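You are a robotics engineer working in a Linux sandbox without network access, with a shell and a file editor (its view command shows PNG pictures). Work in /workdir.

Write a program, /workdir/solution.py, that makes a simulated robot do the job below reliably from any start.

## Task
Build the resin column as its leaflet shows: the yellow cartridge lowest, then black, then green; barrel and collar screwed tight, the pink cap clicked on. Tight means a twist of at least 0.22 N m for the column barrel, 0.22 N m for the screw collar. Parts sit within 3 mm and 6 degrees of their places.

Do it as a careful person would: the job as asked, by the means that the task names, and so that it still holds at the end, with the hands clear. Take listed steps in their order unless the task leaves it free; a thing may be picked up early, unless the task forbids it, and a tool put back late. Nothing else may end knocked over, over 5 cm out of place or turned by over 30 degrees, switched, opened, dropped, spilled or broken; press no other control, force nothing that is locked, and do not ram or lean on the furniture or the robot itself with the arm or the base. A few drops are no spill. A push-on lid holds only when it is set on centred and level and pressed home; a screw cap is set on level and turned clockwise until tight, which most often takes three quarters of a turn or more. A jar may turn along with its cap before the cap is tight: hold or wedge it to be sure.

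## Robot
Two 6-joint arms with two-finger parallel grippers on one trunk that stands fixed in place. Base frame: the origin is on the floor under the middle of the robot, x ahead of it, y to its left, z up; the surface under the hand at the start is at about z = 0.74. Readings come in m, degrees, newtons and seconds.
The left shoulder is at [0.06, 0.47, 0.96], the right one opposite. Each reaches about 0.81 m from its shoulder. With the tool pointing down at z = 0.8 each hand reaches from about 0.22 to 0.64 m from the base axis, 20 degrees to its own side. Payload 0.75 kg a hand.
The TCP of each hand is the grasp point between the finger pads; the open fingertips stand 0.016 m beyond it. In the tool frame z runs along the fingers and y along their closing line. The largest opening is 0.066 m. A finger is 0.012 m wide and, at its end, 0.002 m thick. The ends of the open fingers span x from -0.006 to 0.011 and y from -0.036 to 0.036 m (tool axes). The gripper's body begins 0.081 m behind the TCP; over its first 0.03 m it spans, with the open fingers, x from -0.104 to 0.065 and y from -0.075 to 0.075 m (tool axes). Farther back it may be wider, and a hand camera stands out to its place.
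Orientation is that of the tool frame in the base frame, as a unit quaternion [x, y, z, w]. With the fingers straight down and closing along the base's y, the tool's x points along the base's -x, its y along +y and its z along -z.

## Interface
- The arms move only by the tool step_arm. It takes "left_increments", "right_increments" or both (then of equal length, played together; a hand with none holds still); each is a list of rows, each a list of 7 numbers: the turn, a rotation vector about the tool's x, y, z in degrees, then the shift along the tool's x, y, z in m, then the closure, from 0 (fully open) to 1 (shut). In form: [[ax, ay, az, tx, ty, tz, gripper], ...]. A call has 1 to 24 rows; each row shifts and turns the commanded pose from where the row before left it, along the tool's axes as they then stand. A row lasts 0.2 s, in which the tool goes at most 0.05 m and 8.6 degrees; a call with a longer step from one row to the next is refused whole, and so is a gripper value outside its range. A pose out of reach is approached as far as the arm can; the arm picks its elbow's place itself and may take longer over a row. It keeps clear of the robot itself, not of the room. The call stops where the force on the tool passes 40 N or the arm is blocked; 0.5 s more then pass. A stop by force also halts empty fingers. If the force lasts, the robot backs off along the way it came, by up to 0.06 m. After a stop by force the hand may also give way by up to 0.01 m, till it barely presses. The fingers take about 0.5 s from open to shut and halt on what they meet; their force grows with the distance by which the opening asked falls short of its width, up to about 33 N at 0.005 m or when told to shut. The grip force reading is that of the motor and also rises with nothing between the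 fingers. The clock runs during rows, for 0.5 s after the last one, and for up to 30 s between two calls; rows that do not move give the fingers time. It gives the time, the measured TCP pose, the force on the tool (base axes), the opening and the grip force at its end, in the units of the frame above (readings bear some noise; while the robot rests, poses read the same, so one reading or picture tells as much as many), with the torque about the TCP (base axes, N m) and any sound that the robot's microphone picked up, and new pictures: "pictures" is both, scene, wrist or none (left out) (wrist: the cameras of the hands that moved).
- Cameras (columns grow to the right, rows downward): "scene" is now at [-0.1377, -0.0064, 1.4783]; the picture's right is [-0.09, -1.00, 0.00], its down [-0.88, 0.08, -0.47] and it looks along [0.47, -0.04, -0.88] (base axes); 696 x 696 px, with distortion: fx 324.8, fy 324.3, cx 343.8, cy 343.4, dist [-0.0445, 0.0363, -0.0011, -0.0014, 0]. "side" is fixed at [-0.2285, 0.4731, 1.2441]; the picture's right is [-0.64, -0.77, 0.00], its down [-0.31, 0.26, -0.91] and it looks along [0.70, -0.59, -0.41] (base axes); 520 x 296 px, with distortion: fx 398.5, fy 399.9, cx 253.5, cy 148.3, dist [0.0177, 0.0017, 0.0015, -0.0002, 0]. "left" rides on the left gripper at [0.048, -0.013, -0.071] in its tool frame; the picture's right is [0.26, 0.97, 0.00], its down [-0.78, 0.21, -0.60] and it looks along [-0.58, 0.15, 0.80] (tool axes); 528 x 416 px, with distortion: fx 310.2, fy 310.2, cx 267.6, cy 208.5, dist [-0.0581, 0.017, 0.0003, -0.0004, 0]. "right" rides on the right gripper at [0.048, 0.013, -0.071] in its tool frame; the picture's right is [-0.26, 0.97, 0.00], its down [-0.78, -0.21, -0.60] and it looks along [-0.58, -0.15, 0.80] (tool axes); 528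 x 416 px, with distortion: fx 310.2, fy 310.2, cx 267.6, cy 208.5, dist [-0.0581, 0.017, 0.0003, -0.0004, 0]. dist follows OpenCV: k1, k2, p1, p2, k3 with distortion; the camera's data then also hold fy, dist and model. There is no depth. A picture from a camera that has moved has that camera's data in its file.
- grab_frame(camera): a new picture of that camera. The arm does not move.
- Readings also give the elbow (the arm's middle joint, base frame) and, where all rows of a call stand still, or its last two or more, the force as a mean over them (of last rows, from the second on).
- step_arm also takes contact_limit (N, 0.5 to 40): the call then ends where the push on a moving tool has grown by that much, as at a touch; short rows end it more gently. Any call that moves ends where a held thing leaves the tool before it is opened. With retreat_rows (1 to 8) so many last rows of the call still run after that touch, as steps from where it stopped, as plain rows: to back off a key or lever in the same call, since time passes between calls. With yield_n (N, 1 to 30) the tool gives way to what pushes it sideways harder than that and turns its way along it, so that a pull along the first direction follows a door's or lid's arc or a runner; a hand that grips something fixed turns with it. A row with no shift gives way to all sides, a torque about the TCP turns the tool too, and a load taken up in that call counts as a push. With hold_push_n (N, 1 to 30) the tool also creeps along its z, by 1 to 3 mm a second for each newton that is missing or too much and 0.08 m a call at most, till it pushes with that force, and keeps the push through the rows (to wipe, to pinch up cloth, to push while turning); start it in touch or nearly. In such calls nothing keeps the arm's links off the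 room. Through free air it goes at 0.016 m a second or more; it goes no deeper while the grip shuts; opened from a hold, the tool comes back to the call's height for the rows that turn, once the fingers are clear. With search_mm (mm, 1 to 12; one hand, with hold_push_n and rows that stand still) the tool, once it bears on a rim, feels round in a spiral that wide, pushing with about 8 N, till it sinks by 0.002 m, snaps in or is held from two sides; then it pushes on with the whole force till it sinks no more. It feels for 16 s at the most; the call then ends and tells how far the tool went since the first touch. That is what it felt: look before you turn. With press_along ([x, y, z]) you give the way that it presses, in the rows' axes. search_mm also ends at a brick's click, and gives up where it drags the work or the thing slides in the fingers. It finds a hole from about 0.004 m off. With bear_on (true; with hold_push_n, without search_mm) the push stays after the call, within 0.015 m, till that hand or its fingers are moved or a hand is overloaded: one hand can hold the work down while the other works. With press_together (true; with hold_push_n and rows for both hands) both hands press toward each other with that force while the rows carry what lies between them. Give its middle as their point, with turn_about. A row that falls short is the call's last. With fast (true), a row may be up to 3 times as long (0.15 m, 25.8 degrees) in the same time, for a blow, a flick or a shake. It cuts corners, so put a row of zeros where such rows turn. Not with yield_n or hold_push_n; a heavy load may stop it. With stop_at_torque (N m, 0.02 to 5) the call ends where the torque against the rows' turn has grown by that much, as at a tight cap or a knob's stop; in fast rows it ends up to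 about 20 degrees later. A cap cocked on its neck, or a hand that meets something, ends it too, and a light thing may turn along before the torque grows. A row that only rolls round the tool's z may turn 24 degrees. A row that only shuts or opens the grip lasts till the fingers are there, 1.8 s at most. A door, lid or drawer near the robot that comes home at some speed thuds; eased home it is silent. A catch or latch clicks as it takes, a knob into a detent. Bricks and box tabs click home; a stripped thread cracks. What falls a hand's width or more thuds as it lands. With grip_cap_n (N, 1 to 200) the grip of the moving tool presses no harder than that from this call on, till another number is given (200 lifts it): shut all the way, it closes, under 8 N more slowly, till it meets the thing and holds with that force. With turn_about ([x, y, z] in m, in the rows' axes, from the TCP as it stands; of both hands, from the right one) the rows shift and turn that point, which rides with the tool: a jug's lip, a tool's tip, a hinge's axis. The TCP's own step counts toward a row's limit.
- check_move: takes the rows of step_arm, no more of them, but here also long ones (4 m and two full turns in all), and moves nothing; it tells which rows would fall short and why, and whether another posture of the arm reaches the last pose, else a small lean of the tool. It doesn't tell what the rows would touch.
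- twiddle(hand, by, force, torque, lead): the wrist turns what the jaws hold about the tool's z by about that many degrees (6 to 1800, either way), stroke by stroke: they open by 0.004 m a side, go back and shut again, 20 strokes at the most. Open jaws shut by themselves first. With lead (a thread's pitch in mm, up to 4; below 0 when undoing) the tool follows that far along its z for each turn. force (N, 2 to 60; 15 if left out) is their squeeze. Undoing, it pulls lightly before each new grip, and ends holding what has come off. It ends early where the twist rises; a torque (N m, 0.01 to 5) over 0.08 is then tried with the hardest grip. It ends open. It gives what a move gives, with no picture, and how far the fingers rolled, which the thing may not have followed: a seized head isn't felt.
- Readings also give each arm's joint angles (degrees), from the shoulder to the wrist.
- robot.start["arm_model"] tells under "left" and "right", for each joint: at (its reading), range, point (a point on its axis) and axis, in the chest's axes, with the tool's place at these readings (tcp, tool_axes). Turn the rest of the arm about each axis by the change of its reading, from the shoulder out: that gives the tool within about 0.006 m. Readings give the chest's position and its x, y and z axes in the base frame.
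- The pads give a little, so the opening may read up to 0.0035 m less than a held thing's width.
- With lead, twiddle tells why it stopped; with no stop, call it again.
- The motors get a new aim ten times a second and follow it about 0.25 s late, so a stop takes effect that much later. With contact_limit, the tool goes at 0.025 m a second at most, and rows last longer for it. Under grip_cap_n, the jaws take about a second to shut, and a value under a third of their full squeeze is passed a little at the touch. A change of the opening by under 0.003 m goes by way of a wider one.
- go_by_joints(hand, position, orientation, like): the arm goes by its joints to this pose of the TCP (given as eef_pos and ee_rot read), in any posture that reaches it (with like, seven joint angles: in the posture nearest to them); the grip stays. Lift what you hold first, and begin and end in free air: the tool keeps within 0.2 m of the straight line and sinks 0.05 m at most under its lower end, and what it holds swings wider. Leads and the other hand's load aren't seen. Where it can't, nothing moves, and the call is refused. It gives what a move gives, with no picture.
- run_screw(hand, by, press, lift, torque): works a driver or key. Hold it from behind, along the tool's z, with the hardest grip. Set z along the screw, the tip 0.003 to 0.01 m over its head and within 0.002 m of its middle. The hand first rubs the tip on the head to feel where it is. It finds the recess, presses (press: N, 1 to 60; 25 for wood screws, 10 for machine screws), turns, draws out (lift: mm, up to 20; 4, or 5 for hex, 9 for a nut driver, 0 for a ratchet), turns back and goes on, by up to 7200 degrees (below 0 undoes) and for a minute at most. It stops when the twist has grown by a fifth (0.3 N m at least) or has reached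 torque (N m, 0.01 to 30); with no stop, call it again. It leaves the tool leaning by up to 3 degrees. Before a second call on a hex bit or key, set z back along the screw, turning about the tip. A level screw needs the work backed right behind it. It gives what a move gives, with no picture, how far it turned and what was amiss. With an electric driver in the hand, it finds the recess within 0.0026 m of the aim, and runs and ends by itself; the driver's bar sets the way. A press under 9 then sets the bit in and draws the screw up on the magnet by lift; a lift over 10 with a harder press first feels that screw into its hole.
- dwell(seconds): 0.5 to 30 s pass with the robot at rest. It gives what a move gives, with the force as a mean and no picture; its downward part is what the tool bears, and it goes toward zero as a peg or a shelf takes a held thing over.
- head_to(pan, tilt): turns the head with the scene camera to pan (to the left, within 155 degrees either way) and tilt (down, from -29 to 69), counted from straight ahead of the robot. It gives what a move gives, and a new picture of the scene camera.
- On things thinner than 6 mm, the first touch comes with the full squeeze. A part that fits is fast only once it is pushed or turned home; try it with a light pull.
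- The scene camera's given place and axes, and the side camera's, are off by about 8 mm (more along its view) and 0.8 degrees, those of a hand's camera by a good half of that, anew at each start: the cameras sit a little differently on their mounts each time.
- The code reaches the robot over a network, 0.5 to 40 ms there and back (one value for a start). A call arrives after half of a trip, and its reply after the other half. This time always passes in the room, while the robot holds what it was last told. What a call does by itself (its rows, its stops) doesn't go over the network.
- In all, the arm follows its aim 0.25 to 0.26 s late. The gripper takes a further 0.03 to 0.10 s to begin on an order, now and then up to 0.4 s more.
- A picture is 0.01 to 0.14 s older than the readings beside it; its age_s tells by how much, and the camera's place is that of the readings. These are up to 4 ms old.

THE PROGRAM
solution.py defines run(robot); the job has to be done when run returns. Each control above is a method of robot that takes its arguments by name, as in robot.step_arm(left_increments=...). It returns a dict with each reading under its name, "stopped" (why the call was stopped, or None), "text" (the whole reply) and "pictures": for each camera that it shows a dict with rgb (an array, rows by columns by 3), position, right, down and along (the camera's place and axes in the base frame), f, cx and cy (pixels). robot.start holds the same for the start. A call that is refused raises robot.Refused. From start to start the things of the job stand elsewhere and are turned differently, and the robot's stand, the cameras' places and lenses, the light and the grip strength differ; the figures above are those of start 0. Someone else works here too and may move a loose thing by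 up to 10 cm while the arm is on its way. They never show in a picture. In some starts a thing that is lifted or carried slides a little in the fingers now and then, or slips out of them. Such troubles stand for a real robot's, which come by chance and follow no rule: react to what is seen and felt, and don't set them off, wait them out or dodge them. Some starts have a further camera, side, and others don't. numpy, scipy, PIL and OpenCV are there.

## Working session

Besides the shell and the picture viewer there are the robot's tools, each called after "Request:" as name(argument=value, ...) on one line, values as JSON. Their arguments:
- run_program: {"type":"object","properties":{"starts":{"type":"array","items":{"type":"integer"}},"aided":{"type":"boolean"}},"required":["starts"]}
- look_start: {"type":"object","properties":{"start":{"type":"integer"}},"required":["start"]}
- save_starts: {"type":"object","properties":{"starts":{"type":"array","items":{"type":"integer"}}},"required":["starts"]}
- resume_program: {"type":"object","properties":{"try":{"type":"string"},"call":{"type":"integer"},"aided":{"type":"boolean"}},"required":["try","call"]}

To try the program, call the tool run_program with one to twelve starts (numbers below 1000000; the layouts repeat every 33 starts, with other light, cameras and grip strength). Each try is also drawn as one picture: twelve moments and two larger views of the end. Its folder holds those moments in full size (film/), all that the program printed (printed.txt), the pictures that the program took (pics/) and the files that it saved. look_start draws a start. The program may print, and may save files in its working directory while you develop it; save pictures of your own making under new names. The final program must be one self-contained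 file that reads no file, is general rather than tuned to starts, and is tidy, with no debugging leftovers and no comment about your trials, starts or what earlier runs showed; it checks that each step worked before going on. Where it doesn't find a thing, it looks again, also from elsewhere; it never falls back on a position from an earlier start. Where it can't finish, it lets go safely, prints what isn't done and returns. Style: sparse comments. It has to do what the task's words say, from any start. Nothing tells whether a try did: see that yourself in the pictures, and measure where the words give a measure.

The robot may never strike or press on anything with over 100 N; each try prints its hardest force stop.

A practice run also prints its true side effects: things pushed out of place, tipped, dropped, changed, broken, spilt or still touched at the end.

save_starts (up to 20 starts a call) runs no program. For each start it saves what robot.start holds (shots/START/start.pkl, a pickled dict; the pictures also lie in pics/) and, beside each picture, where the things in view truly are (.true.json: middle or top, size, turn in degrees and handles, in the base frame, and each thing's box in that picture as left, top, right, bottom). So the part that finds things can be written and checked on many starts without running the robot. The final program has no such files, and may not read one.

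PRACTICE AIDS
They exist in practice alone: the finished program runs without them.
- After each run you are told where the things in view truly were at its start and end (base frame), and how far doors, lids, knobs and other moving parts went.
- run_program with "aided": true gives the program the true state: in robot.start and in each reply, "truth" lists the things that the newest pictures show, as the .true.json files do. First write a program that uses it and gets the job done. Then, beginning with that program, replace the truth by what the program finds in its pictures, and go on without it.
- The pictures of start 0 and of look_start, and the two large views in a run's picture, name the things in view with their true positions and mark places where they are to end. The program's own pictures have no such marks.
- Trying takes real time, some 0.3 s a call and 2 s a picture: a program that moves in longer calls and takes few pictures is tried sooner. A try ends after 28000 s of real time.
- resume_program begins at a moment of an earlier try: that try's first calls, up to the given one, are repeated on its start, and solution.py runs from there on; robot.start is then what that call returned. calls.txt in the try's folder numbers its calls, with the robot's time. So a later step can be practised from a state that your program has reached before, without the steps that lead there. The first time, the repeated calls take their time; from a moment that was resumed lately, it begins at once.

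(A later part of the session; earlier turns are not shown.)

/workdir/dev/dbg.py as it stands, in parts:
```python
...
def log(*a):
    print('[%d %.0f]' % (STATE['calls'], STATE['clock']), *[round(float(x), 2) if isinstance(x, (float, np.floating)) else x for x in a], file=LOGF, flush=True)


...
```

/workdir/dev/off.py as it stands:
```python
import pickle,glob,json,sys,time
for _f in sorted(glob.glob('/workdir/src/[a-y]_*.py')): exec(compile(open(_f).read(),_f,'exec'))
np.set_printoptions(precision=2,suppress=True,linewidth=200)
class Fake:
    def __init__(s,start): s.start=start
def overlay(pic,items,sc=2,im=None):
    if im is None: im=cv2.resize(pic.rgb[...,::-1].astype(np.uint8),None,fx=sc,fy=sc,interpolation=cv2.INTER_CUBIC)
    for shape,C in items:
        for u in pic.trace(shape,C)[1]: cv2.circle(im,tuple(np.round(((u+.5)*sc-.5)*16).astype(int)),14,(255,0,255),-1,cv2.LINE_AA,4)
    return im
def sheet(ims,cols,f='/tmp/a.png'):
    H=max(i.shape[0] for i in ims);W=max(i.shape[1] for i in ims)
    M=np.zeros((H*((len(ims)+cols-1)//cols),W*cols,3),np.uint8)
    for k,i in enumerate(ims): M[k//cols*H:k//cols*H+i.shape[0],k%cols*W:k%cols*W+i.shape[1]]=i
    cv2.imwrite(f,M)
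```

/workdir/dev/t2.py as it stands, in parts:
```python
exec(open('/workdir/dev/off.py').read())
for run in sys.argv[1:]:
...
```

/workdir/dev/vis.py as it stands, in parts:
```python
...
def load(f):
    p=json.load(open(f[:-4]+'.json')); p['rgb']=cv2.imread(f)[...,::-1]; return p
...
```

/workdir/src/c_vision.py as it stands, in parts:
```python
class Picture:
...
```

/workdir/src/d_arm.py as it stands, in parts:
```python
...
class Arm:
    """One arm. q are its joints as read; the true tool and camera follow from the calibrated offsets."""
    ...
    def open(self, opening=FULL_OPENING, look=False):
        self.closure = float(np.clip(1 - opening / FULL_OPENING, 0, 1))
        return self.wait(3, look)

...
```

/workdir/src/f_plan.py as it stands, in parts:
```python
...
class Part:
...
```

Request:
run_program(starts=[2,9,3,5], aided=true)

```text
start 2: the program crashed; ended at 838 s after 449 calls; force stops 1, the hardest at 40 N; side effects: rc resin on the floor; rc carbon on the floor; picture: runs/019_start2/film.png
truly, at the start (base frame, m): large frit middle [0.37, 0.285, 0.76], turned -90.0 degrees; seal ring middle [0.37, 0.055, 0.76], turned -90.0 degrees; resin cartridge middle [0.346, 0.125, 0.763], turned -118.0 degrees; carbon cartridge middle [0.274, 0.062, 0.755], turned 121.0 degrees; guard cartridge middle [0.369, 0.184, 0.763], turned -137.0 degrees; small frit middle [0.37, 0.37, 0.761], turned -90.0 degrees; column head middle [0.537, 0.268, 0.769], turned -116.0 degrees; column barrel middle [0.545, 0.341, 0.802], turned 127.0 degrees; screw collar middle [0.53, -0.009, 0.758], turned 152.0 degrees; luer cap middle [0.46, -0.005, 0.756], turned -56.0 degrees; column foot middle [0.47, 0.17, 0.777], turned -90.0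 degrees; column kit board middle [0.44, 0.17, 0.749], turned -90.0 degrees; folded scrub top middle [0.459, -0.274, 0.769], turned -89.0 degrees; folded scrub top middle [0.476, -0.269, 0.749], turned -91.0 degrees; blue scrub top middle [0.47, 0.635, 0.758]; resin column leaflet middle [0.736, 0.144, 0.873], turned -87.0 degrees
truly, at the end (base frame, m): large frit middle [0.503, 0.179, 0.796], turned -123.0 degrees; seal ring middle [0.503, 0.179, 0.8], turned -96.0 degrees; resin cartridge middle [0.057, 0.573, 0.016], turned 142.0 degrees; carbon cartridge middle [0.181, 0.266, 0.015], turned -2.0 degrees; guard cartridge middle [0.274, 0.094, 0.756], turned -63.0 degrees; small frit middle [0.371, 0.35, 0.756], turned -90.0 degrees; column head middle [0.539, 0.266, 0.77], turned -116.0 degrees; column barrel middle [0.503, 0.179, 0.854], turned 85.0 degrees; screw collar middle [0.531, -0.007, 0.758], turned 151.0 degrees; luer cap middle [0.461, -0.003, 0.756], turned -56.0 degrees; column foot middle [0.503, 0.179, 0.777], turned -123.0 degrees; column kit board middle [0.442, 0.172, 0.749], turned -90.0 degrees; resin column leaflet middle [0.736, 0.144, 0.873], turned -87.0 degrees; folded scrub top middle [0.459, -0.274, 0.769], turned -89.0 degrees; folded scrub top middle [0.476, -0.269, 0.749], turned -91.0 degrees; blue scrub top middle [0.471, 0.635, 0.758]
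Traceback (most recent call last):
  File "solution.py", line 893, in run
    job.pick(arm, part, az, t)
    ~~~~~~~~^^^^^^^^^^^^^^^^^^
  File "solution.py", line 791, in pick
    arm.go(frame(3 * UP) @ T, T, speed=30)
    ~~~~~~^^^^^^^^^^^^^^^^^^^^^^^^^^^^^^^^
  File "solution.py", line 434, in go
    return self.follow(poses, look, **options)
           ~~~~~~~~~~~^^^^^^^^^^^^^^^^^^^^^^^^
  File "solution.py", line 708, in _logged
    r = _follow(self, poses, *a, **kw)
  File "solution.py", line 426, in follow
    return self.play(targets + targets[-1:] + [path[-1]], look, **options)
           ~~~~~~~~~^^^^^^^^^^^^^^^^^^^^^^^^^^^^^^^^^^^^^^^^^^^^^^^^^^^^^^
  File "solution.py", line 416, in play
    return self.send(rows, look, **options)
           ~~~~~~~~~^^^^^^^^^^^^^^^^^^^^^^^
  File "solution.py", line 403, in send
    raise Stopped(self.reply['stopped'])
<run_path>.Stopped: stopped in row 11 (left hand): the force on the tool passed its limit at 40 N (the readings are from after the stop); the commanded pose is now the measured one

start 9: the program ran to its end; ended at 1253 s after 709 calls; force stops 0; side effects: none; picture: runs/019_start9/film.png
truly, at the start (base frame, m): large frit middle [0.37, 0.235, 0.761], turned -90.0 degrees; seal ring middle [0.37, 0.005, 0.76], turned -90.0 degrees; resin cartridge middle [0.313, 0.054, 0.763], turned -154.0 degrees; carbon cartridge middle [0.314, 0.306, 0.764], turned 164.0 degrees; guard cartridge middle [0.433, 0.305, 0.764], turned -166.0 degrees; small frit middle [0.37, 0.32, 0.761], turned -90.0 degrees; column head middle [0.532, 0.253, 0.77], turned -100.0 degrees; column barrel middle [0.464, 0.241, 0.802], turned 27.0 degrees; screw collar middle [0.324, -0.096, 0.758], turned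 -57.0 degrees; luer cap middle [0.463, -0.077, 0.756], turned -26.0 degrees; column foot middle [0.47, 0.12, 0.778], turned -90.0 degrees; column kit board middle [0.44, 0.12, 0.75], turned -90.0 degrees; blue scrub top middle [0.47, 0.585, 0.758]; folded scrub top middle [0.459, -0.324, 0.769], turned -89.0 degrees; folded scrub top middle [0.476, -0.319, 0.749], turned -91.0 degrees; resin column leaflet middle [0.733, 0.081, 0.873], turned -90.0 degrees
truly, at the end (base frame, m): large frit middle [0.452, 0.121, 0.797], turned -106.0 degrees; seal ring middle [0.452, 0.121, 0.8], turned -73.0 degrees; resin cartridge middle [0.601, 0.081, 0.755], turned -178.0 degrees; carbon cartridge middle [0.594, 0.007, 0.756], turned 173.0 degrees; guard cartridge middle [0.623, 0.242, 0.756], turned -166.0 degrees; small frit middle [0.564, 0.15, 0.751], turned 113.0 degrees; column head middle [0.59, 0.118, 0.761], turned -67.0 degrees; column barrel middle [0.453, 0.121, 0.854], turned 35.0 degrees; screw collar middle [0.614, 0.193, 0.75], turned 36.0 degrees; luer cap middle [0.449, 0.127, 0.807], turned 85.0 degrees; column foot middle [0.453, 0.122, 0.778], turned -103.0 degrees; column kit board middle [0.436, 0.127, 0.75], turned -89.0 degrees; folded scrub top middle [0.459, -0.324, 0.769], turned -89.0 degrees; resin column leaflet middle [0.734, 0.081, 0.873], turned -91.0 degrees; folded scrub top middle [0.476, -0.319, 0.749], turned -91.0 degrees

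start 3: the program ran to its end; ended at 1448 s after 854 calls; force stops 0; side effects: rc resin on the floor; picture: runs/019_start3/film.png
truly, at the start (base frame, m): large frit middle [0.42, 0.235, 0.76], turned -90.0 degrees; seal ring middle [0.42, 0.005, 0.76], turned -90.0 degrees; resin cartridge middle [0.372, 0.162, 0.763], turned -178.0 degrees; carbon cartridge middle [0.596, 0.257, 0.764], turned -11.0 degrees; guard cartridge middle [0.383, -0.111, 0.763], turned -121.0 degrees; small frit middle [0.42, 0.319, 0.761], turned -90.0 degrees; column head middle [0.579, 0.322, 0.77], turned -45.0 degrees; column barrel middle [0.517, 0.24, 0.801], turned -177.0 degrees; screw collar middle [0.329, 0.08, 0.75], turned 174.0 degrees; luer cap middle [0.462, 0.218, 0.756], turned -109.0 degrees; column foot middle [0.52, 0.12, 0.777], turned -90.0 degrees; column kit board middle [0.49, 0.12, 0.749], turned -90.0 degrees; blue scrub top middle [0.52, 0.585, 0.758]; folded scrub top middle [0.509, -0.324, 0.769], turned -89.0 degrees; folded scrub top middle [0.526, -0.319, 0.749], turned -91.0 degrees
truly, at the end (base frame, m): large frit middle [0.508, 0.117, 0.797], turned -104.0 degrees; seal ring middle [0.508, 0.118, 0.8], turned -88.0 degrees; resin cartridge middle [-0.882, 0.511, 0.016], turned -164.0 degrees; carbon cartridge middle [0.57, 0.229, 0.765], turned 155.0 degrees; guard cartridge middle [0.655, 0.071, 0.755], turned -126.0 degrees; small frit middle [0.522, 0.118, 0.909], turned 85.0 degrees; column head middle [0.519, 0.123, 0.932], turned -145.0 degrees; column barrel middle [0.508, 0.118, 0.854], turned 158.0 degrees; screw collar middle [0.52, 0.122, 0.919], turned 55.0 degrees; luer cap middle [0.519, 0.123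, 0.954], turned -106.0 degrees; column foot middle [0.508, 0.118, 0.778], turned -104.0 degrees; column kit board middle [0.49, 0.124, 0.75], turned -90.0 degrees; resin column leaflet middle [0.777, 0.118, 0.873], turned -82.0 degrees; folded scrub top middle [0.509, -0.324, 0.769], turned -89.0 degrees; folded scrub top middle [0.526, -0.319, 0.749], turned -91.0 degrees

start 5: the program crashed; ended at 1089 s after 558 calls; force stops 0; side effects: rc resin on the floor; rc barrel is still touched; picture: runs/019_start5/film.png
truly, at the start (base frame, m): large frit middle [0.37, 0.235, 0.761], turned -90.0 degrees; seal ring middle [0.37, 0.005, 0.76], turned -90.0 degrees; resin cartridge middle [0.274, -0.061, 0.755], turned 137.0 degrees; carbon cartridge middle [0.283, 0.1, 0.755], turned -142.0 degrees; guard cartridge middle [0.511, 0.222, 0.764], turned 167.0 degrees; small frit middle [0.37, 0.32, 0.761], turned -90.0 degrees; column head middle [0.437, 0.252, 0.77], turned -114.0 degrees; column barrel middle [0.52, 0.32, 0.802], turned -90.0 degrees; screw collar middle [0.365, -0.099, 0.758], turned -123.0 degrees; luer cap middle [0.447, 0.196, 0.757], turned -170.0 degrees; column foot middle [0.47, 0.12, 0.778], turned -90.0 degrees; column kit board middle [0.44, 0.12, 0.75], turned -90.0 degrees; folded scrub top middle [0.459, -0.324, 0.769], turned -89.0 degrees; folded scrub top middle [0.476, -0.319, 0.749], turned -91.0 degrees; blue scrub top middle [0.47, 0.585, 0.758]; resin column leaflet middle [0.732, 0.096, 0.873], turned -90.0 degrees
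truly, at the end (base frame, m): large frit middle [0.492, 0.127, 0.796], turned -121.0 degrees; seal ring middle [0.493, 0.127, 0.8], turned -94.0 degrees; resin cartridge middle [0.181, 0.425, 0.015], turned 73.0 degrees; carbon cartridge middle [0.377, 0.19, 0.764], turned 19.0 degrees; guard cartridge middle [0.105, 0.174, 0.062], turned 61.0 degrees; small frit middle [0.353, 0.338, 0.756], turned -110.0 degrees; column head middle [0.46, 0.315, 0.77], turned -114.0 degrees; column barrel middle [0.492, 0.127, 0.854], turned -134.0 degrees; screw collar middle [0.282, 0.171, 0.754], turned -6.0 degrees; luer cap middle [0.456, 0.207, 0.757], turned -151.0 degrees; column foot middle [0.492, 0.127, 0.777], turned -107.0 degrees; column kit board middle [0.444, 0.124, 0.749], turned -90.0 degrees; resin column leaflet middle [0.732, 0.096, 0.873], turned -90.0 degrees; folded scrub top middle [0.459, -0.324, 0.769], turned -89.0 degrees; folded scrub top middle [0.476, -0.319, 0.749], turned -91.0 degrees
Traceback (most recent call last):
  File "solution.py", line 898, in run
    job.lower(arm, 175); job.enter(arm, 167, 2.5, 0); job.enter(arm, 162, 2.5, 24); job.screw(arm, part, t, 120)
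                                                                                    ~~~~~~~~~^^^^^^^^^^^^^^^^^^^
  File "solution.py", line 872, in screw
    arm.shut(part.force); arm.grasp = inv(part.hold(0, tilt))
    ~~~~~~~~^^^^^^^^^^^^
  File "solution.py", line 466, in shut
    return self.wait(5, look, grip_cap_n=force)
           ~~~~~~~~~^^^^^^^^^^^^^^^^^^^^^^^^^^^
  File "solution.py", line 458, in wait
    return self.send([[0.] * 6] * rows, look, **options)
           ~~~~~~~~~^^^^^^^^^^^^^^^^^^^^^^^^^^^^^^^^^^^^
  File "solution.py", line 403, in send
    raise Stopped(self.reply['stopped'])
<run_path>.Stopped: stopped in row 1 (left hand): the held thing left the tool; the commanded pose is now the measured one
```

```bash
cd /workdir; for s in 9; do grep -n "plan column barrel" -A70 runs/019_start$s/log.txt | cut -d- -f2- | cut -c1-215 | awk '/plan yellow/{exit} {print}'; done
```

```text
30, 0)
[62 122] seen column barrel [470.12 248.2  748.66] [-0.41 -0.   -1.57] 0.62 T[464, 241, 802] t0 z[749, 855] @62
[63 124] seen column barrel [470.43 248.18 748.19] [ 0.31 -0.02 -0.47] 0.63 T[464, 241, 802] t0 z[749, 855] @63
[65 128] at part [0.19 0.14 0.28] True 0 [-0.14  0.21 -0.26  0.04  0.03 -0.04]
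[66 130] shut 38.3 21.8 [ 0.77  0.17 -0.13 -0.04  0.17 -0.03]
[67 132] in hand [-1.11 -0.21 -0.2  -0.17  0.52  0.  ] 0.54 38.3 T[462, 242, 824] t0 z[771, 877] @67
[68 135] in hand [-0.36 -0.27  0.44 -0.14 -0.09  0.  ] 0.57 38.3 T[468, 121, 878] t1 z[824, 931] @68
[68 135] target [ 0.04 -0.84 -0.03  0.01  0.    0.04] 0.8
[69 137] in hand [-0.89 -0.67  0.15 -0.44  0.45 -0.  ] 0.62 38.3 T[470, 120, 865] t1 z[812, 918] @69
[69 137] target [ 0.11 -0.5  -0.01  0.   -0.   -0.04] 0.77
[70 138] lower 60 [-0.27 -0.15 59.59  0.09  0.15] [5.6, -4.2, 0.2] 
[70 138] settled True 0 [-0.27 -0.15 59.59  0.09  0.15]
[71 140] lower 54 [-0.31  0.69 56.18  0.21  0.17] [2.8, -2.9, 6.5] T[470, 120, 858] t0 z[805, 911] @71
[72 148] stroke 60 lag -0.13 [ 0.03  0.85 55.89] [0.31, 0.28, -0.05] [0.3, -0.9, 6.6] 38.6 T[470, 120, 858] t0 z[805, 911] @72 -3.0 -90.0
[77 161] stroke 120 lag -0.01 [-0.81  1.21 54.15] [0.15, 0.22, -0.05] [2.1, 0.1, 1.6] 38.9 T[469, 120, 858] t0 z[805, 911] @77 -64.0 -90.0
[83 174] stroke 180 lag -0.01 [-0.52  0.67 54.15] [0.22, 0.14, -0.01] [2.4, -0.4, 3.8] 38.9 T[469, 120, 857] t0 z[804, 910] @83 -123.0 -90.0
[87 185] stroke 240 lag 0.05 [-0.81  1.18 54.35] [0.05, -0.26, 0.06] [-1.5, 0.2, -2.2] 38.4 T[469, 120, 857] t0 z[804, 910] @87 177.0 -90.0
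[91 198] stroke 300 lag 0.15 [-0.3   0.28 53.75] [0.17, -0.19, 0.02] [2.9, -1.6, 0.1] 39.2 T[469, 120, 857] t0 z[804, 910] @91 116.0 -90.0
[96 210] stroke 360 lag 0.24 [-0.58  0.62 54.35] [0.02, -0.4, 0.04] [-2.0, -0.1, -1.9] 39.0 T[469, 120, 856] t0 z[803, 909] @96 56.0 -90.0
[101 222] stroke 420 lag -0.02 [-0.69  0.91 55.05] [-0.17, -0.33, 0.02] [-4.7, 4.8, -5.7] 39.0 T[469, 120, 856] t0 z[803, 909] @101 -4.0 -90.0
[106 231] stroke 432 lag -0.21 [ 1.24  0.76 53.6 ] [0.23, -0.06, 0.0] [2.6, -3.9, 1.1] 38.8 T[469, 120, 856] t0 z[803, 909] @106 -17.0 -90.0
[107 233] stroke 444 lag -0.09 [-0.51  0.86 53.91] [-0.05, -0.25, 0.03] [-3.4, 2.8, -0.6] 38.8 T[468, 121, 856] t0 z[803, 909] @107 -29.0 -90.0
[108 235] stroke 456 lag 0.18 [-1.14  0.61 53.69] [0.02, -0.3, 0.03] [-5.9, 3.9, 1.2] 38.8 T[468, 121, 856] t0 z[803, 909] @108 -42.0 -90.0
[109 237] stroke 468 lag -0.14 [-1.42  0.8  53.69] [-0.01, 0.03, 0.01] [-2.4, 1.5, -1.6] 38.8 T[468, 121, 856] t0 z[803, 909] @109 -53.0 -90.0
[110 240] stroke 480 lag 0.07 [-1.25 -0.03 53.23] [0.21, 0.17, 0.02] [3.8, -3.3, 5.7] 38.8 T[468, 121, 856] t0 z[803, 909] @110 -66.0 -90.0
[114 248] stroke 492 lag -0.81 [ 0.74  1.13 53.89] [-0.1, -0.05, 0.03] [1.1, -0.8, -0.2] 39.1 T[468, 121, 856] t0 z[803, 909] @114 -77.0 -90.0
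[115 249] stroke 504 lag -0.57 [ 0.55  0.38 53.86] [0.0, -0.27, 0.09] [-3.1, 2.3, -4.6] 39.1 T[468, 121, 856] t0 z[803, 909] @115 -90.0 -90.0
[116 251] stroke 516 lag -0.09 [-0.67  0.36 53.55] [-0.1, -0.26, 0.05] [-4.8, 2.7, -2.7] 39.1 T[467, 121, 855] t0 z[802, 909] @116 -102.0 -90.0
[117 253] stroke 528 lag 0.28 [-1.59  0.04 53.18] [-0.13, -0.24, -0.02] [-2.3, 1.7, -8.4] 39.1 T[467, 122, 855] t0 z[802, 908] @117 -114.0 -90.0
[118 255] stroke 540 lag 0.17 [-2.11 -0.29 53.42] [0.23, 0.13, 0.01] [0.5, -0.6, 3.3] 39.1 T[467, 122, 855] t0 z[802, 909] @118 -126.0 -90.0
[124 265] stroke 552 lag -0.13 [ 0.17  1.76 53.29] [0.28, -0.25, 0.02] [-3.9, 3.7, -0.8] 38.7 T[467, 122, 855] t0 z[802, 908] @124 -138.0 -90.0
[125 267] stroke 564 lag 0.0 [-0.29  1.06 52.94] [0.36, 0.1, -0.03] [4.6, -2.6, 3.5] 38.7 T[467, 122, 855] t0 z[802, 908] @125 -150.0 -90.0
[126 269] stroke 576 lag 0.27 [-0.44  0.23 53.04] [0.37, -0.26, 0.01] [-1.2, 0.6, 0.0] 38.7 T[467, 122, 855] t0 z[802, 908] @126 -162.0 -90.0
[127 271] stroke 588 lag 0.12 [-1.   -0.19 52.8 ] [0.13, 0.31, -0.04] [2.5, -1.2, 3.9] 38.7 T[467, 122, 855] t0 z[802, 908] @127 -174.0 -90.0
[128 274] stroke 600 lag 0.58 [-1.76 -0.33 52.92] [0.05, -0.44, 0.02] [-3.2, 1.8, -4.1] 38.7 T[467, 122, 855] t0 z[802, 908] @128 174.0 -90.0
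[135 285] stroke 612 lag -0.33 [ 0.86  1.93 50.9 ] [0.28, -0.03, 0.05] [-0.3, 1.4, 0.1] 38.5 T[467, 121, 855] t0 z[802, 908] @135 161.0 -90.0
[136 287] stroke 624 lag 0.04 [ 0.64  0.99 50.65] [0.19, -0.22, 0.01] [0.3, 0.8, -0.3] 38.5 T[467, 122, 855] t0 z[802, 908] @136 149.0 -90.0
[137 289] stroke 636 lag 0.09 [-0.07 -0.04 50.94] [0.04, -0.44, 0.09] [-3.4, 1.2, -0.6] 38.5 T[467, 122, 855] t0 z[802, 908] @137 136.0 -90.0
[138 291] stroke 648 lag 0.15 [-0.84 -0.42 51.  ] [0.14, -0.32, 0.04] [-0.2, -0.2, 0.1] 38.5 T[467, 122, 855] t0 z[802, 908] @138 124.0 -90.0
[139 292] stroke 660 lag 0.1 [-0.82 -1.36 50.56] [-0.01, -0.24, 0.03] [-0.2, -1.7, 0.7] 38.5 T[467, 122, 855] t0 z[802, 908] @139 112.0 -90.0
[143 300] stroke 672 lag -0.11 [ 1.4   1.43 50.97] [0.29, -0.21, 0.04] [-0.2, -0.3, 0.0] 38.9 T[467, 122, 855] t0 z[801, 908] @143 98.0 -90.0
[144 302] stroke 684 lag -0.43 [ 1.44  0.2  50.97] [0.0, -0.21, 0.04] [-0.2, 0.9, -1.5] 38.9 T[467, 122, 855] t0 z[801, 908] @144 87.0 -90.0
[145 304] stroke 696 lag -0.18 [ 0.5  -0.29 51.07] [0.02, -0.33, 0.03] [-1.9, 1.0, -4.0] 38.9 T[467, 122, 855] t0 z[802, 908] @145 74.0 -90.0
[146 306] stroke 708 lag -0.14 [-0.23 -0.78 51.04] [0.08, -0.4, 0.03] [-3.9, 2.0, -1.8] 38.9 T[467, 122, 854] t0 z[801, 907] @146 62.0 -90.0
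[147 308] stroke 720 lag -1.4 [-0.69 -2.05 50.88] [0.15, -0.06, 0.21] [-0.5, -1.4, -1.7] 39.2 T[467, 122, 854] t0 z[801, 907] @147 52.0 -90.0
[151 316] stroke 732 lag -3.14 [ 0.76  0.78 49.86] [0.16, -0.05, 0.47] [-0.3, -0.8, 1.8] 38.4 T[467, 122, 854] t0 z[801, 907] @151 48.0 -90.0
[152 318] stroke 744 lag -2.13 [ 3.27 -1.36 50.02] [0.03, -0.19, 0.26] [5.5, -4.9, -1.9] 38.4 T[466, 121, 854] t0 z[801, 907] @152 47.0 -91.0
[153 320] stroke 756 lag -1.11 [-5.04 -8.92 49.95] [-0.21, -0.11, 0.23] [-1.6, -1.9, -3.1] 38.1 T[459, 117, 855] t0 z[802, 908] @153 39.0 -99.0
[154 322] stroke 768 lag 0.26 [ -7.55 -12.71  50.92] [0.08, 0.05, 0.08] [2.6, -7.2, -1.1] 36.7 T[455, 116, 855] t1 z[802, 909] @154 34.0 -103.0
[155 324] stroke 780 lag 1.07 [ -9.65 -15.41  51.93] [-0.11, 0.07, 0.01] [-1.2, -3.4, -0.4] 34.2 T[453, 117, 856] t2 z[802, 910] @155 32.0 -105.0
[161 335] stroke 792 lag 0.18 [-3.82 -8.21 53.82] [0.12, 0.06, 0.07] [1.3, -3.0, -0.6] 25.6 T[447, 116, 857] t3 z[802, 911] @161 33.0 -105.0
[162 336]    REPLY stopped in row 4 (left hand): the held thing left the tool; the commanded pose is now the measured one stopped in row 4 (left hand): the held thing left the tool; the commanded pose is now the mea
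[162 336] stop 804 lag -10.32 [ 0.82 -9.64 55.05] [-0.15, -0.11, 0.02] [-3.4, 3.2, 0.2] 0.0 T[446, 117, 858] t4 z[802, 913] @162 34.0 -104.0
[164 339] twist 0 [ 0.1  -0.01  0.27] [-0.08, -0.18, 0.04] [2.7, -1.7, -2.3] T[447, 117, 857] t3 z[802, 911] @164 34.0 -104.0
[166 341] twist 0.15 [ 0.45 -0.42 -1.21] [-0.05, -0.2, 0.04] [2.1, 0.0, -2.7] T[450, 116, 855] t1 z[802, 909] @166 34.0 -104.0
[168 344] twist 0.25 [ 0.85 -0.35 -2.45] [-0.1, -0.1, 0.0] [1.5, 0.7, -2.4] T[453, 115, 854] t0 z[801, 907] @168 34.0 -104.0
[170 346] twist 0.25 [ 0.7   0.12 -2.57] [-0.09, -0.07, 0.04] [-3.0, 2.4, -1.9] T[453, 115, 854] t0 z[801, 907] @170 34.0 -104.0
[172 348] twist 0.35 [ 0.95 -0.04 -3.97] [-0.07, -0.12, -0.03] [-3.2, 2.4, -2.9] T[453, 115, 854] t0 z[801, 907] @172 34.0 -104.0
[174 351] twist 0.35 [ 0.81 -0.14 -4.02] [-0.06, 0.01, 0.01] [-0.6, 0.5, -0.1] T[453, 115, 854] t0 z[801, 907] @174 34.0 -104.0
[176 353] twist 0.45 [ 1.07 -0.2  -5.35] [-0.08, 0.03, 0.04] [-0.9, 2.7, -1.0] T[453, 115, 854] t0 z[801, 907] @176 34.0 -104.0
[178 356] released T[453, 115, 854] t0 z[801, 907] @178
[180 359] after T[453, 115, 854] t0 z[801, 907] @180 T[453, 115, 777] t0 z[748, 806] @180
```

```bash
cd /workdir; for s in 2 3 5; do echo == $s; awk '/plan column barrel/{p=1} /plan yellow/{exit} p' runs/019_start$s/log.txt | grep -E "lower|settled|stroke|stop|twist" | sed -E 's/ T\[/ [/; s/@[0-9]+//' | awk '/lower|settled/ {print; next} {a[n++]=$0} END{print a[0]; for(i=0;i<n;i++){split(a[i],f," "); if(f[4]>=660 && f[4]<=768 && f[3]!="REPLY") print a[i]}}' | cut -c1-170; done; grep -h "plan column barrel" runs/019_start*/log.txt
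```

```text
== 2
[69 142] lower 60 [ 0.58 -0.47 60.49 -0.11  0.1 ] [5.3, -3.8, 0.3] 
[79 154] settled False 10 [-1.43  1.6  59.81  0.34 -0.03]
[80 156] lower 54 [ 2.81  0.14 57.48 -0.47  0.09] [1.3, -1.5, 4.1] [471, 170, 859] t1 z[805, 912] 
[82 159] lower 60 [-0.98  1.04 59.33  0.04 -0.07] [-3.4, 3.3, -2.0] 
[90 168] settled True 8 [-0.11  0.51 59.95  0.15 -0.16]
[91 170] lower 54 [ 4.98 -0.56 59.7  -0.88  0.27] [5.3, -2.7, 6.6] [472, 170, 859] t2 z[805, 913] 
[93 173] lower 60 [ 0.76 -0.28 60.25 -0.09  0.16] [-0.8, 0.4, -1.3] 
[94 175] settled True 1 [ 0.04  0.23 60.15  0.02  0.05]
[95 177] lower 54 [ 2.43 -0.02 59.83 -0.32  0.17] [-3.0, 1.9, 2.5] [472, 170, 859] t2 z[805, 913] 
[97 180] lower 60 [ 0.52  0.12 60.   -0.03  0.05] [0.3, 0.0, -0.7] 
[102 186] settled True 5 [ 0.19  0.12 60.21  0.08  0.05]
[103 188] lower 54 [ 3.36 -0.47 59.88 -0.5   0.39] [-1.4, 1.6, 6.5] [472, 170, 859] t2 z[805, 913] 
[105 191] lower 60 [ 0.3   0.06 60.44 -0.1  -0.  ] [2.9, -3.8, -0.1] 
[105 191] settled True 0 [ 0.3   0.06 60.44 -0.1  -0.  ]
[106 193] lower 54 [ 4.27 -0.33 59.92 -0.68  0.23] [0.6, -1.8, 5.9] [472, 170, 859] t2 z[805, 913] 
[108 200] stroke 60 lag 0.18 [-0.47  2.32 59.45] [0.26, -0.15, 0.03] [0.3, 0.8, -1.0] 38.4 [470, 171, 858] t0 z[805, 911]  86.0 -90.0
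[173 348] stroke 660 lag -0.06 [-0.07  2.06 56.97] [0.07, 0.29, -0.03] [1.8, -0.8, 1.1] 38.8 [470, 171, 855] t0 z[802, 908]  -158.0 -90.0
[177 356] stroke 672 lag -0.66 [ 0.98  1.7  55.8 ] [-0.04, -0.18, 0.01] [-1.3, -0.1, -0.2] 39.3 [470, 171, 855] t0 z[802, 908]  -170.0 -90.0
[178 358] stroke 684 lag 0.2 [ 1.59  0.97 55.64] [0.04, -0.09, 0.03] [0.4, 0.9, -0.3] 39.3 [470, 171, 855] t0 z[802, 908]  177.0 -90.0
[179 360] stroke 696 lag -0.36 [ 0.78  1.15 55.91] [-0.05, -0.26, 0.07] [-2.7, 2.8, -0.6] 39.3 [470, 171, 855] t0 z[802, 908]  166.0 -90.0
[180 362] stroke 708 lag -0.1 [ 0.41  1.04 55.89] [0.0, -0.11, 0.05] [-1.1, 1.6, 0.2] 39.3 [470, 171, 855] t0 z[802, 908]  154.0 -90.0
[181 364] stroke 720 lag -0.26 [ 0.49  0.89 55.77] [0.03, -0.33, 0.03] [-1.5, 0.9, -0.8] 39.3 [470, 171, 855] t0 z[801, 908]  142.0 -90.0
[187 374] stroke 732 lag -0.97 [-1.05  1.51 55.41] [-0.01, 0.17, 0.1] [1.0, -0.5, 2.9] 38.8 [470, 171, 854] t0 z[801, 908]  132.0 -90.0
[188 376] stroke 744 lag -2.36 [ 0.24  0.76 55.35] [0.16, -0.15, 0.33] [-2.6, 1.7, -0.5] 38.8 [470, 171, 854] t0 z[801, 907]  125.0 -90.0
[189 378] stroke 756 lag -2.5 [-0.1   0.83 55.32] [-0.03, -0.18, 0.36] [-2.6, 1.8, 0.5] 38.9 [470, 171, 855] t0 z[801, 908]  122.0 -90.0
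[190 380] stroke 768 lag -1.62 [-0.63  1.62 54.21] [0.15, -0.09, 0.27] [0.2, -0.6, -0.2] 38.9 [470, 171, 854] t0 z[801, 908]  122.0 -90.0
== 3
[84 153] lower 60 [-0.47 -0.42 58.06  0.12 -0.04] [-2.3, 2.0, -2.0] 
[90 159] settled True 6 [ 0.04 -0.59 59.76  0.26  0.32]
[91 161] lower 54 [ 1.8  -0.46 56.73 -0.44  0.12] [0.0, -0.7, 4.5] [521, 120, 858] t1 z[805, 912] 
[92 167] stroke 60 lag -0.23 [-0.22  1.26 56.75] [0.15, -0.01, -0.01] [-0.1, 1.3, 1.9] 38.6 [520, 120, 858] t0 z[805, 911]  134.0 -90.0
[157 312] stroke 660 lag 0.24 [ 0.24  0.79 59.25] [0.15, 0.15, -0.05] [3.8, -2.7, 2.6] 38.7 [520, 121, 855] t0 z[802, 908]  -113.0 -90.0
[164 323] stroke 672 lag -0.28 [-0.07  0.8  59.42] [-0.01, -0.14, 0.04] [-1.0, 0.3, 0.7] 39.2 [520, 121, 855] t0 z[802, 908]  -125.0 -90.0
[165 325] stroke 684 lag -0.4 [ 0.08  1.63 59.51] [0.22, 0.09, 0.01] [6.7, -4.0, 2.2] 39.2 [520, 121, 855] t0 z[802, 908]  -137.0 -90.0
[166 327] stroke 696 lag -0.32 [-0.16  1.06 59.48] [0.12, -0.05, 0.04] [-2.7, 0.3, 0.3] 39.2 [520, 121, 855] t0 z[802, 908]  -149.0 -90.0
[167 329] stroke 708 lag -0.3 [-0.28  1.35 59.36] [0.04, -0.26, 0.07] [-3.3, 3.0, 0.6] 39.2 [520, 121, 854] t0 z[801, 908]  -161.0 -90.0
[168 331] stroke 720 lag -0.02 [-0.24  1.67 59.19] [0.06, -0.36, 0.03] [-2.6, 1.5, -0.9] 39.2 [520, 121, 854] t0 z[801, 907]  -174.0 -90.0
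[173 340] stroke 732 lag -1.2 [ 0.78  0.86 60.17] [-0.22, 0.08, 0.09] [-0.5, -0.2, 0.2] 38.8 [520, 121, 854] t0 z[801, 907]  178.0 -90.0
[174 342] stroke 744 lag -2.77 [ 1.14 -0.2  59.88] [0.19, 0.07, 0.43] [3.4, -2.8, 1.5] 38.8 [520, 121, 854] t0 z[801, 907]  173.0 -90.0
[175 344] stroke 756 lag -2.16 [-0.12 -4.07 59.68] [0.02, -0.15, 0.41] [1.4, -3.3, -1.0] 38.6 [517, 119, 854] t0 z[801, 907]  168.0 -94.0
[176 346] stroke 768 lag -1.09 [-4.75 -9.06 59.88] [0.03, -0.01, 0.27] [4.8, -5.9, -0.9] 38.2 [511, 117, 854] t0 z[801, 908]  162.0 -99.0
== 5
[61 128] lower 60 [-1.35 -0.24 58.25  0.4  -0.09] [4.3, -4.1, 0.3] 
[71 140] settled False 10 [-1.44  0.23 57.22  0.58  0.44]
[72 141] lower 54 [-0.57 -0.55 56.57 -0.05  0.07] [-0.9, 0.5, 2.8] [470, 119, 858] t1 z[805, 912] 
[73 149] stroke 60 lag -0.09 [-0.52  1.35 56.16] [-0.22, -0.35, 0.07] [-4.8, 3.2, -2.4] 39.1 [470, 120, 858] t0 z[805, 911]  -151.0 -90.0
[132 298] stroke 660 lag -0.05 [-0.45  1.06 50.2 ] [0.12, -0.2, 0.06] [1.3, -0.9, 2.3] 39.3 [470, 120, 855] t0 z[802, 908]  -29.0 -90.0
[139 310] stroke 672 lag -0.01 [ 0.13  1.59 50.7 ] [0.26, -0.22, 0.02] [-2.4, 2.5, 0.7] 38.7 [470, 120, 855] t0 z[802, 908]  -40.0 -90.0
[140 312] stroke 684 lag -0.11 [-0.21  1.33 50.41] [0.38, -0.06, 0.03] [0.6, -0.8, 0.8] 38.7 [470, 120, 855] t0 z[802, 908]  -52.0 -90.0
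[141 314] stroke 696 lag -0.0 [-0.24  1.71 50.12] [0.25, -0.1, 0.03] [1.7, -1.9, 2.1] 38.7 [470, 120, 854] t0 z[801, 908]  -64.0 -90.0
[142 317] stroke 708 lag 0.17 [ 0.25  1.42 50.1 ] [0.27, -0.2, 0.01] [2.6, -2.3, 2.7] 38.7 [470, 120, 854] t0 z[801, 907]  -76.0 -90.0
[143 320] stroke 720 lag -0.22 [ 0.08  1.49 49.99] [0.22, -0.28, 0.01] [0.7, -0.3, 2.7] 38.7 [470, 120, 854] t0 z[801, 907]  -88.0 -90.0
[147 328] stroke 732 lag -0.48 [-0.18  1.18 49.71] [-0.06, -0.25, 0.01] [-6.1, 4.0, -0.8] 39.0 [470, 120, 855] t0 z[801, 908]  -100.0 -90.0
[148 330] stroke 744 lag -2.16 [-0.11  0.68 49.52] [-0.03, -0.28, 0.28] [-4.4, 2.7, -0.1] 39.0 [470, 120, 854] t0 z[801, 907]  -111.0 -90.0
[149 332] stroke 756 lag -0.86 [-0.18  0.68 48.34] [-0.13, 0.01, 0.13] [0.3, -0.2, 0.3] 39.1 [470, 120, 854] t0 z[801, 907]  -111.0 -90.0
[150 334] stroke 768 lag -2.72 [-0.6   0.62 48.22] [-0.04, -0.2, 0.44] [-2.1, 0.9, -1.8] 38.7 [470, 120, 854] t0 z[801, 907]  -114.0 -90.0
[60 120] plan column barrel (np.float64(7.896068166440585), 10, -15, 0)
[71 128] plan column barrel (np.float64(10.37988571858379), 15, -15, 0)
[52 107] plan column barrel (np.float64(7.910864486973089), 10, -15, -15)
[61 119] plan column barrel (np.float64(8.2531472810693), 10, -30, 0)
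```

```bash
cd /workdir; for s in 2 3 5 9; do echo == $s; grep -E "at part|settled|released|lower 54" runs/019_start$s/log.txt | head -9 | cut -c1-150; done
```

```text
== 2
[24 58] at part [-0.48  0.36 -0.63] True 5 [ 0.36 -0.02  0.26  0.4   0.23  0.4 ]
[33 74] settled True 4 [-0.2  -0.02 59.42 -0.08 -0.03]
[34 76] lower 54 [ 0.08 -0.76 58.32 -0.3   0.12] [-0.1, -0.3, 6.2] T[469, 170, 810] t1 z[808, 812] @34
[35 78] released T[469, 170, 796] t0 z[794, 798] @35
[49 100] at part [-0.79  1.48 -1.01] True 7 [ 0.61 -0.57  0.13 -0.53 -0.03 -0.26]
[55 113] settled True 1 [-0.26 -0.03 59.13 -0.2  -0.05]
[56 115] lower 54 [ 0.73 -1.6  58.54 -0.15  0.16] [-0.3, -0.3, 0.5] T[471, 169, 809] t1 z[807, 812] @56
[57 116] released T[471, 169, 805] t14 z[798, 811] @57
[64 130] at part [-0.13  0.18  1.36] True 0 [-0.08  0.14 -1.36 -0.16 -0.12 -0.04]
== 3
[22 54] at part [-0.86  1.34 -1.5 ] True 3 [-0.07 -0.31  0.16 -0.31  0.18  0.23]
[35 75] settled True 8 [ 0.19  0.34 59.88 -0.43  0.57]
[36 77] lower 54 [ 1.9  -0.62 57.86 -0.29  0.33] [3.3, -2.2, 1.8] T[521, 120, 809] t2 z[807, 812] @36
[37 78] released T[521, 120, 796] t0 z[794, 798] @37
[51 99] at part [ 0.26 -0.14  1.28] True 7 [-0.89 -0.41  0.12  0.12  0.19 -0.05]
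[66 121] settled False 10 [-0.11  0.64 58.95 -0.25 -0.12]
[67 123] lower 54 [ 0.96 -0.87 58.55 -0.35  0.24] [-4.1, 3.2, 1.1] T[521, 119, 810] t2 z[808, 812] @67
[68 124] released T[520, 120, 800] t0 z[798, 801] @68
[79 142] at part [-1.27  0.54  0.01] True 4 [ 0.51 -0.02  0.48 -0.04  0.4   0.12]
== 5
[21 53] at part [-0.71 -0.26 -0.73] True 2 [ 0.29  0.36  0.29 -0.17  0.13 -0.3 ]
[30 69] settled True 4 [ 0.08 -0.33 60.36  0.   -0.24]
[31 71] lower 54 [ 1.09 -1.06 58.53 -0.24  0.28] [-3.5, 1.8, 5.2] T[470, 120, 810] t1 z[808, 812] @31
[32 72] released T[470, 121, 796] t0 z[794, 798] @32
[41 88] at part [-0.89  0.53  0.88] True 2 [-0.34  0.08 -0.42  0.01  0.24  0.01]
[47 100] settled True 1 [ 0.17  0.32 59.86  0.15 -0.12]
[48 102] lower 54 [ 1.47 -0.66 58.7  -0.45  0.25] [2.5, -2.8, 5.1] T[471, 120, 810] t2 z[808, 813] @48
[49 103] released T[471, 120, 800] t0 z[798, 801] @49
[56 117] at part [-0.21  0.11  0.33] True 0 [ 0.17  0.05 -0.36  0.    0.08  0.18]
== 9
[24 57] at part [-0.18  0.09 -1.13] True 5 [-0.53  0.24  0.1   0.01 -0.28 -0.33]
[38 79] settled True 9 [-0.33 -0.05 59.11 -0.61  0.77]
[39 81] lower 54 [ 1.79 -1.18 58.24 -0.41  0.3 ] [2.0, -2.2, 2.3] T[471, 119, 810] t2 z[807, 812] @39
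[40 83] released T[469, 120, 797] t0 z[795, 799] @40
[50 99] at part [ 0.32  0.66 -0.38] True 3 [-0.68  0.28  0.19 -0.08 -0.12  0.13]
[56 111] settled True 1 [-0.16  0.08 60.62 -0.09 -0.28]
[57 113] lower 54 [ 0.71 -0.23 57.2  -0.3   0.16] [-2.9, 1.6, 3.7] T[470, 119, 808] t1 z[806, 811] @57
[58 115] released T[470, 120, 800] t0 z[798, 801] @58
[65 128] at part [0.19 0.14 0.28] True 0 [-0.14  0.21 -0.26  0.04  0.03 -0.04]
```

```bash
cd /workdir; cat > dev/pics.py <<'EOF'
exec(open('/workdir/dev/off.py').read())
from PIL import Image
class Run:
    def __init__(s, name):
        s.name=name; s.D=pickle.load(open(f'/workdir/runs/{name}/data.pkl','rb'))
        s.files=[f for f in sorted(glob.glob(f'/workdir/runs/{name}/pics/*.png'),key=lambda f:(int(f.split('/')[-1].split('_')[0]),f)) if '/000_' not in f and 'scene' not in f and 'side' not in f]
        s.log=open(f'/workdir/runs/{name}/log.txt').read().split('\n')
    def index(s,call): return next(i for i,p in enumerate(s.D['pics']) if p['call']>=call)
    def find(s,text,n=0): return int([l for l in s.log if text in l][n][1:].split()[0])
    def pic(s,call):
        i=s.index(call); m=s.D['pics'][i]; f=s.files[i]
        d=json.load(open(f[:-3]+'json')); d['rgb']=np.array(Image.open(f).convert('RGB'))
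        arm=Arm.__new__(Arm); arm.name=m['arm']; arm.errors=m['errors']; arm.q=m['q']; arm.opening=m['opening']
        arm.held=m['held'] and Part(m['held']); arm.grasp=m['grasp']
        p=Picture(d,arm); p.meta=m; p.file=f; return p
def crop(p,c,half,size=400,im=None,sc=1):
    im=p.rgb[...,::-1].astype(np.uint8) if im is None else im
    M=np.array([[1,0,0],[0,1,0.]])*size/(2*half*sc); M[:,2]=size/2-(np.array(c)+.5)*size/(2*half)
    return cv2.warpAffine(im,M,(size,size),flags=cv2.INTER_CUBIC)
EOF
cat > /tmp/a.py <<'EOF'
exec(open('/workdir/dev/pics.py').read())
R=Run('019_start3'); print(len(R.files),len(R.D['pics']))
ims=[]
for t,n in (('seen column barrel',1),('in hand',8),('seen yellow',1),('seen black',1),('seen green',1),('seen small',1),('seen column head',1),('seen screw',1),('seen luer',1)):
    ims.append(R.pic(R.find(t,n)).rgb[...,::-1].astype(np.uint8))
sheet(ims,3)
EOF
python /tmp/a.py
```

```text
197 197
```

View /tmp/a.png

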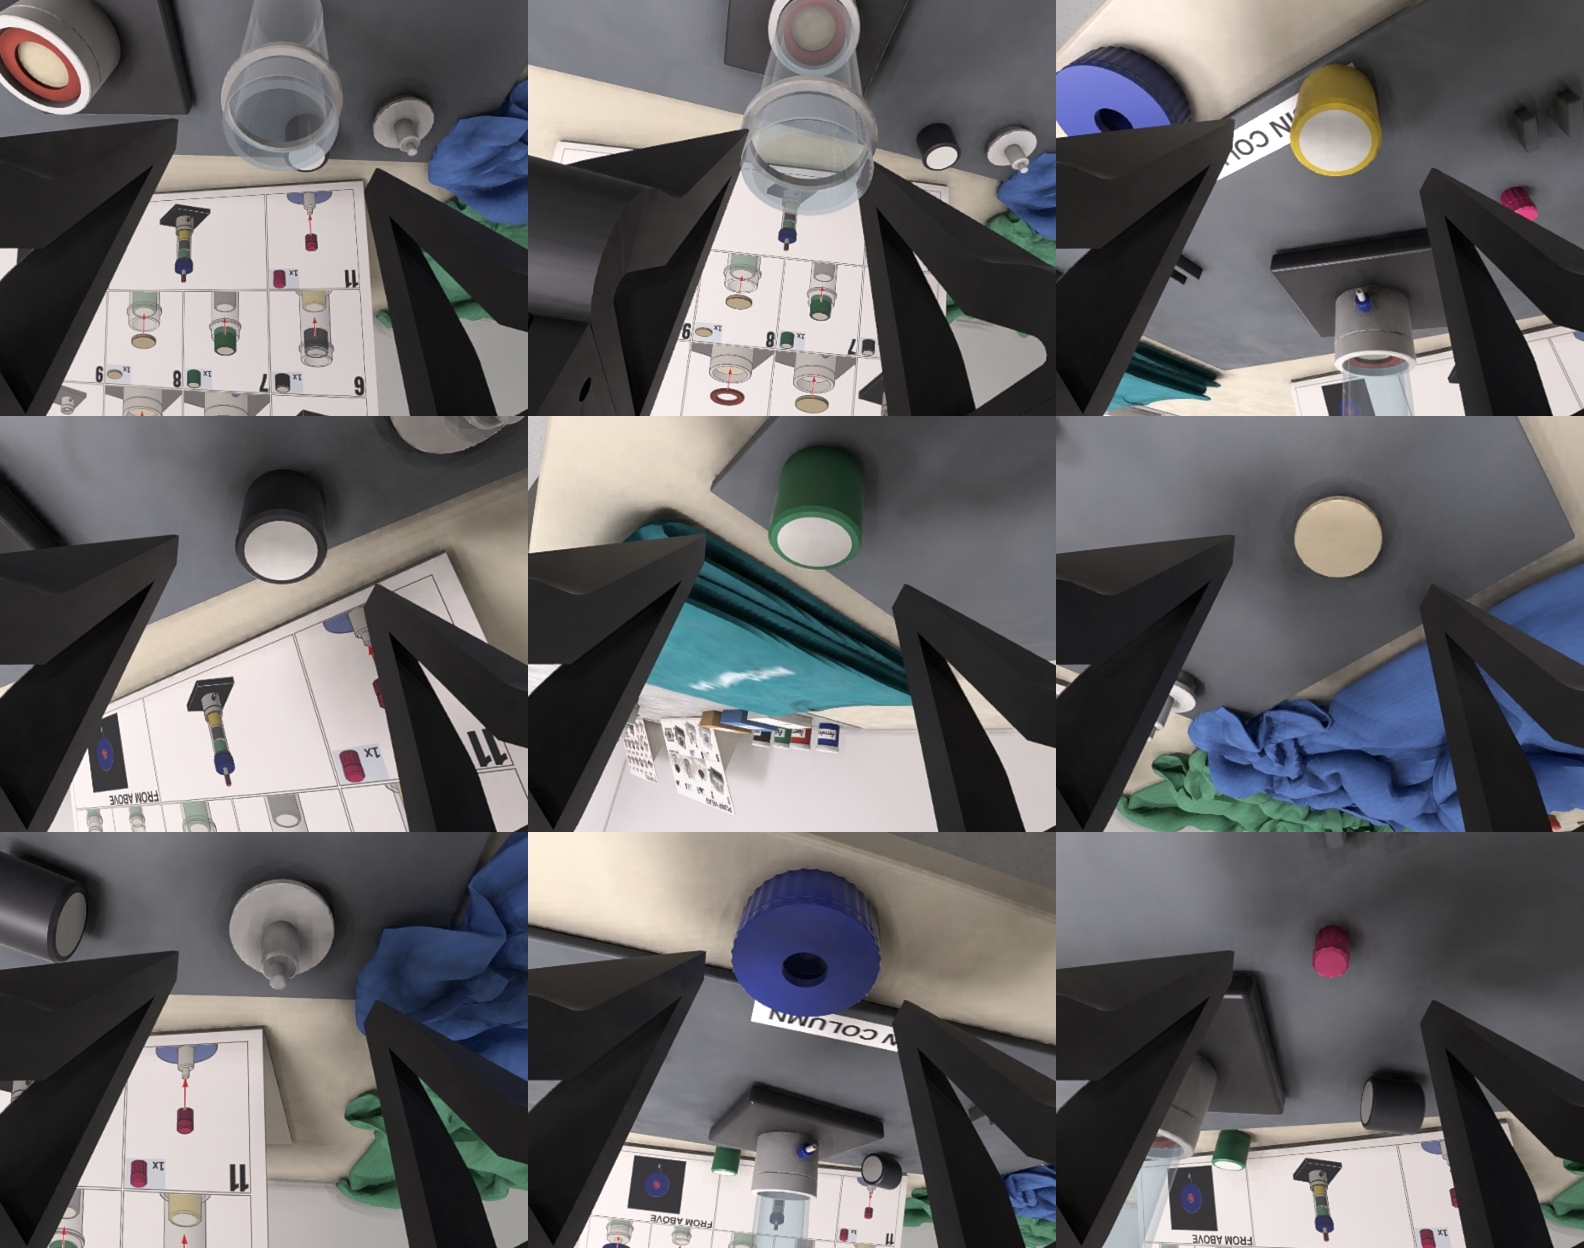

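```bash
cd /workdir; cat > /tmp/a.py <<'EOF'
exec(open('/workdir/dev/pics.py').read())
R=Run('019_start3'); R2=Run('019_start9')
ims=[]
for r,t,n,c,h in ((R,'seen column barrel',1,(282,90),90),(R,'in hand',8,(282,120),100),(R2,'seen column barrel',0,(285,70),80),(R,'in hand',9,(280,120),100),(R,'in hand',21,(280,140),100),(R,'seen column head',1,(282,100),70)):
    ims.append(crop(r.pic(r.find(t,n)),c,h,520)[::-1,::-1])
sheet(ims,3)
EOF
python /tmp/a.py
```

```text
(no output)
```

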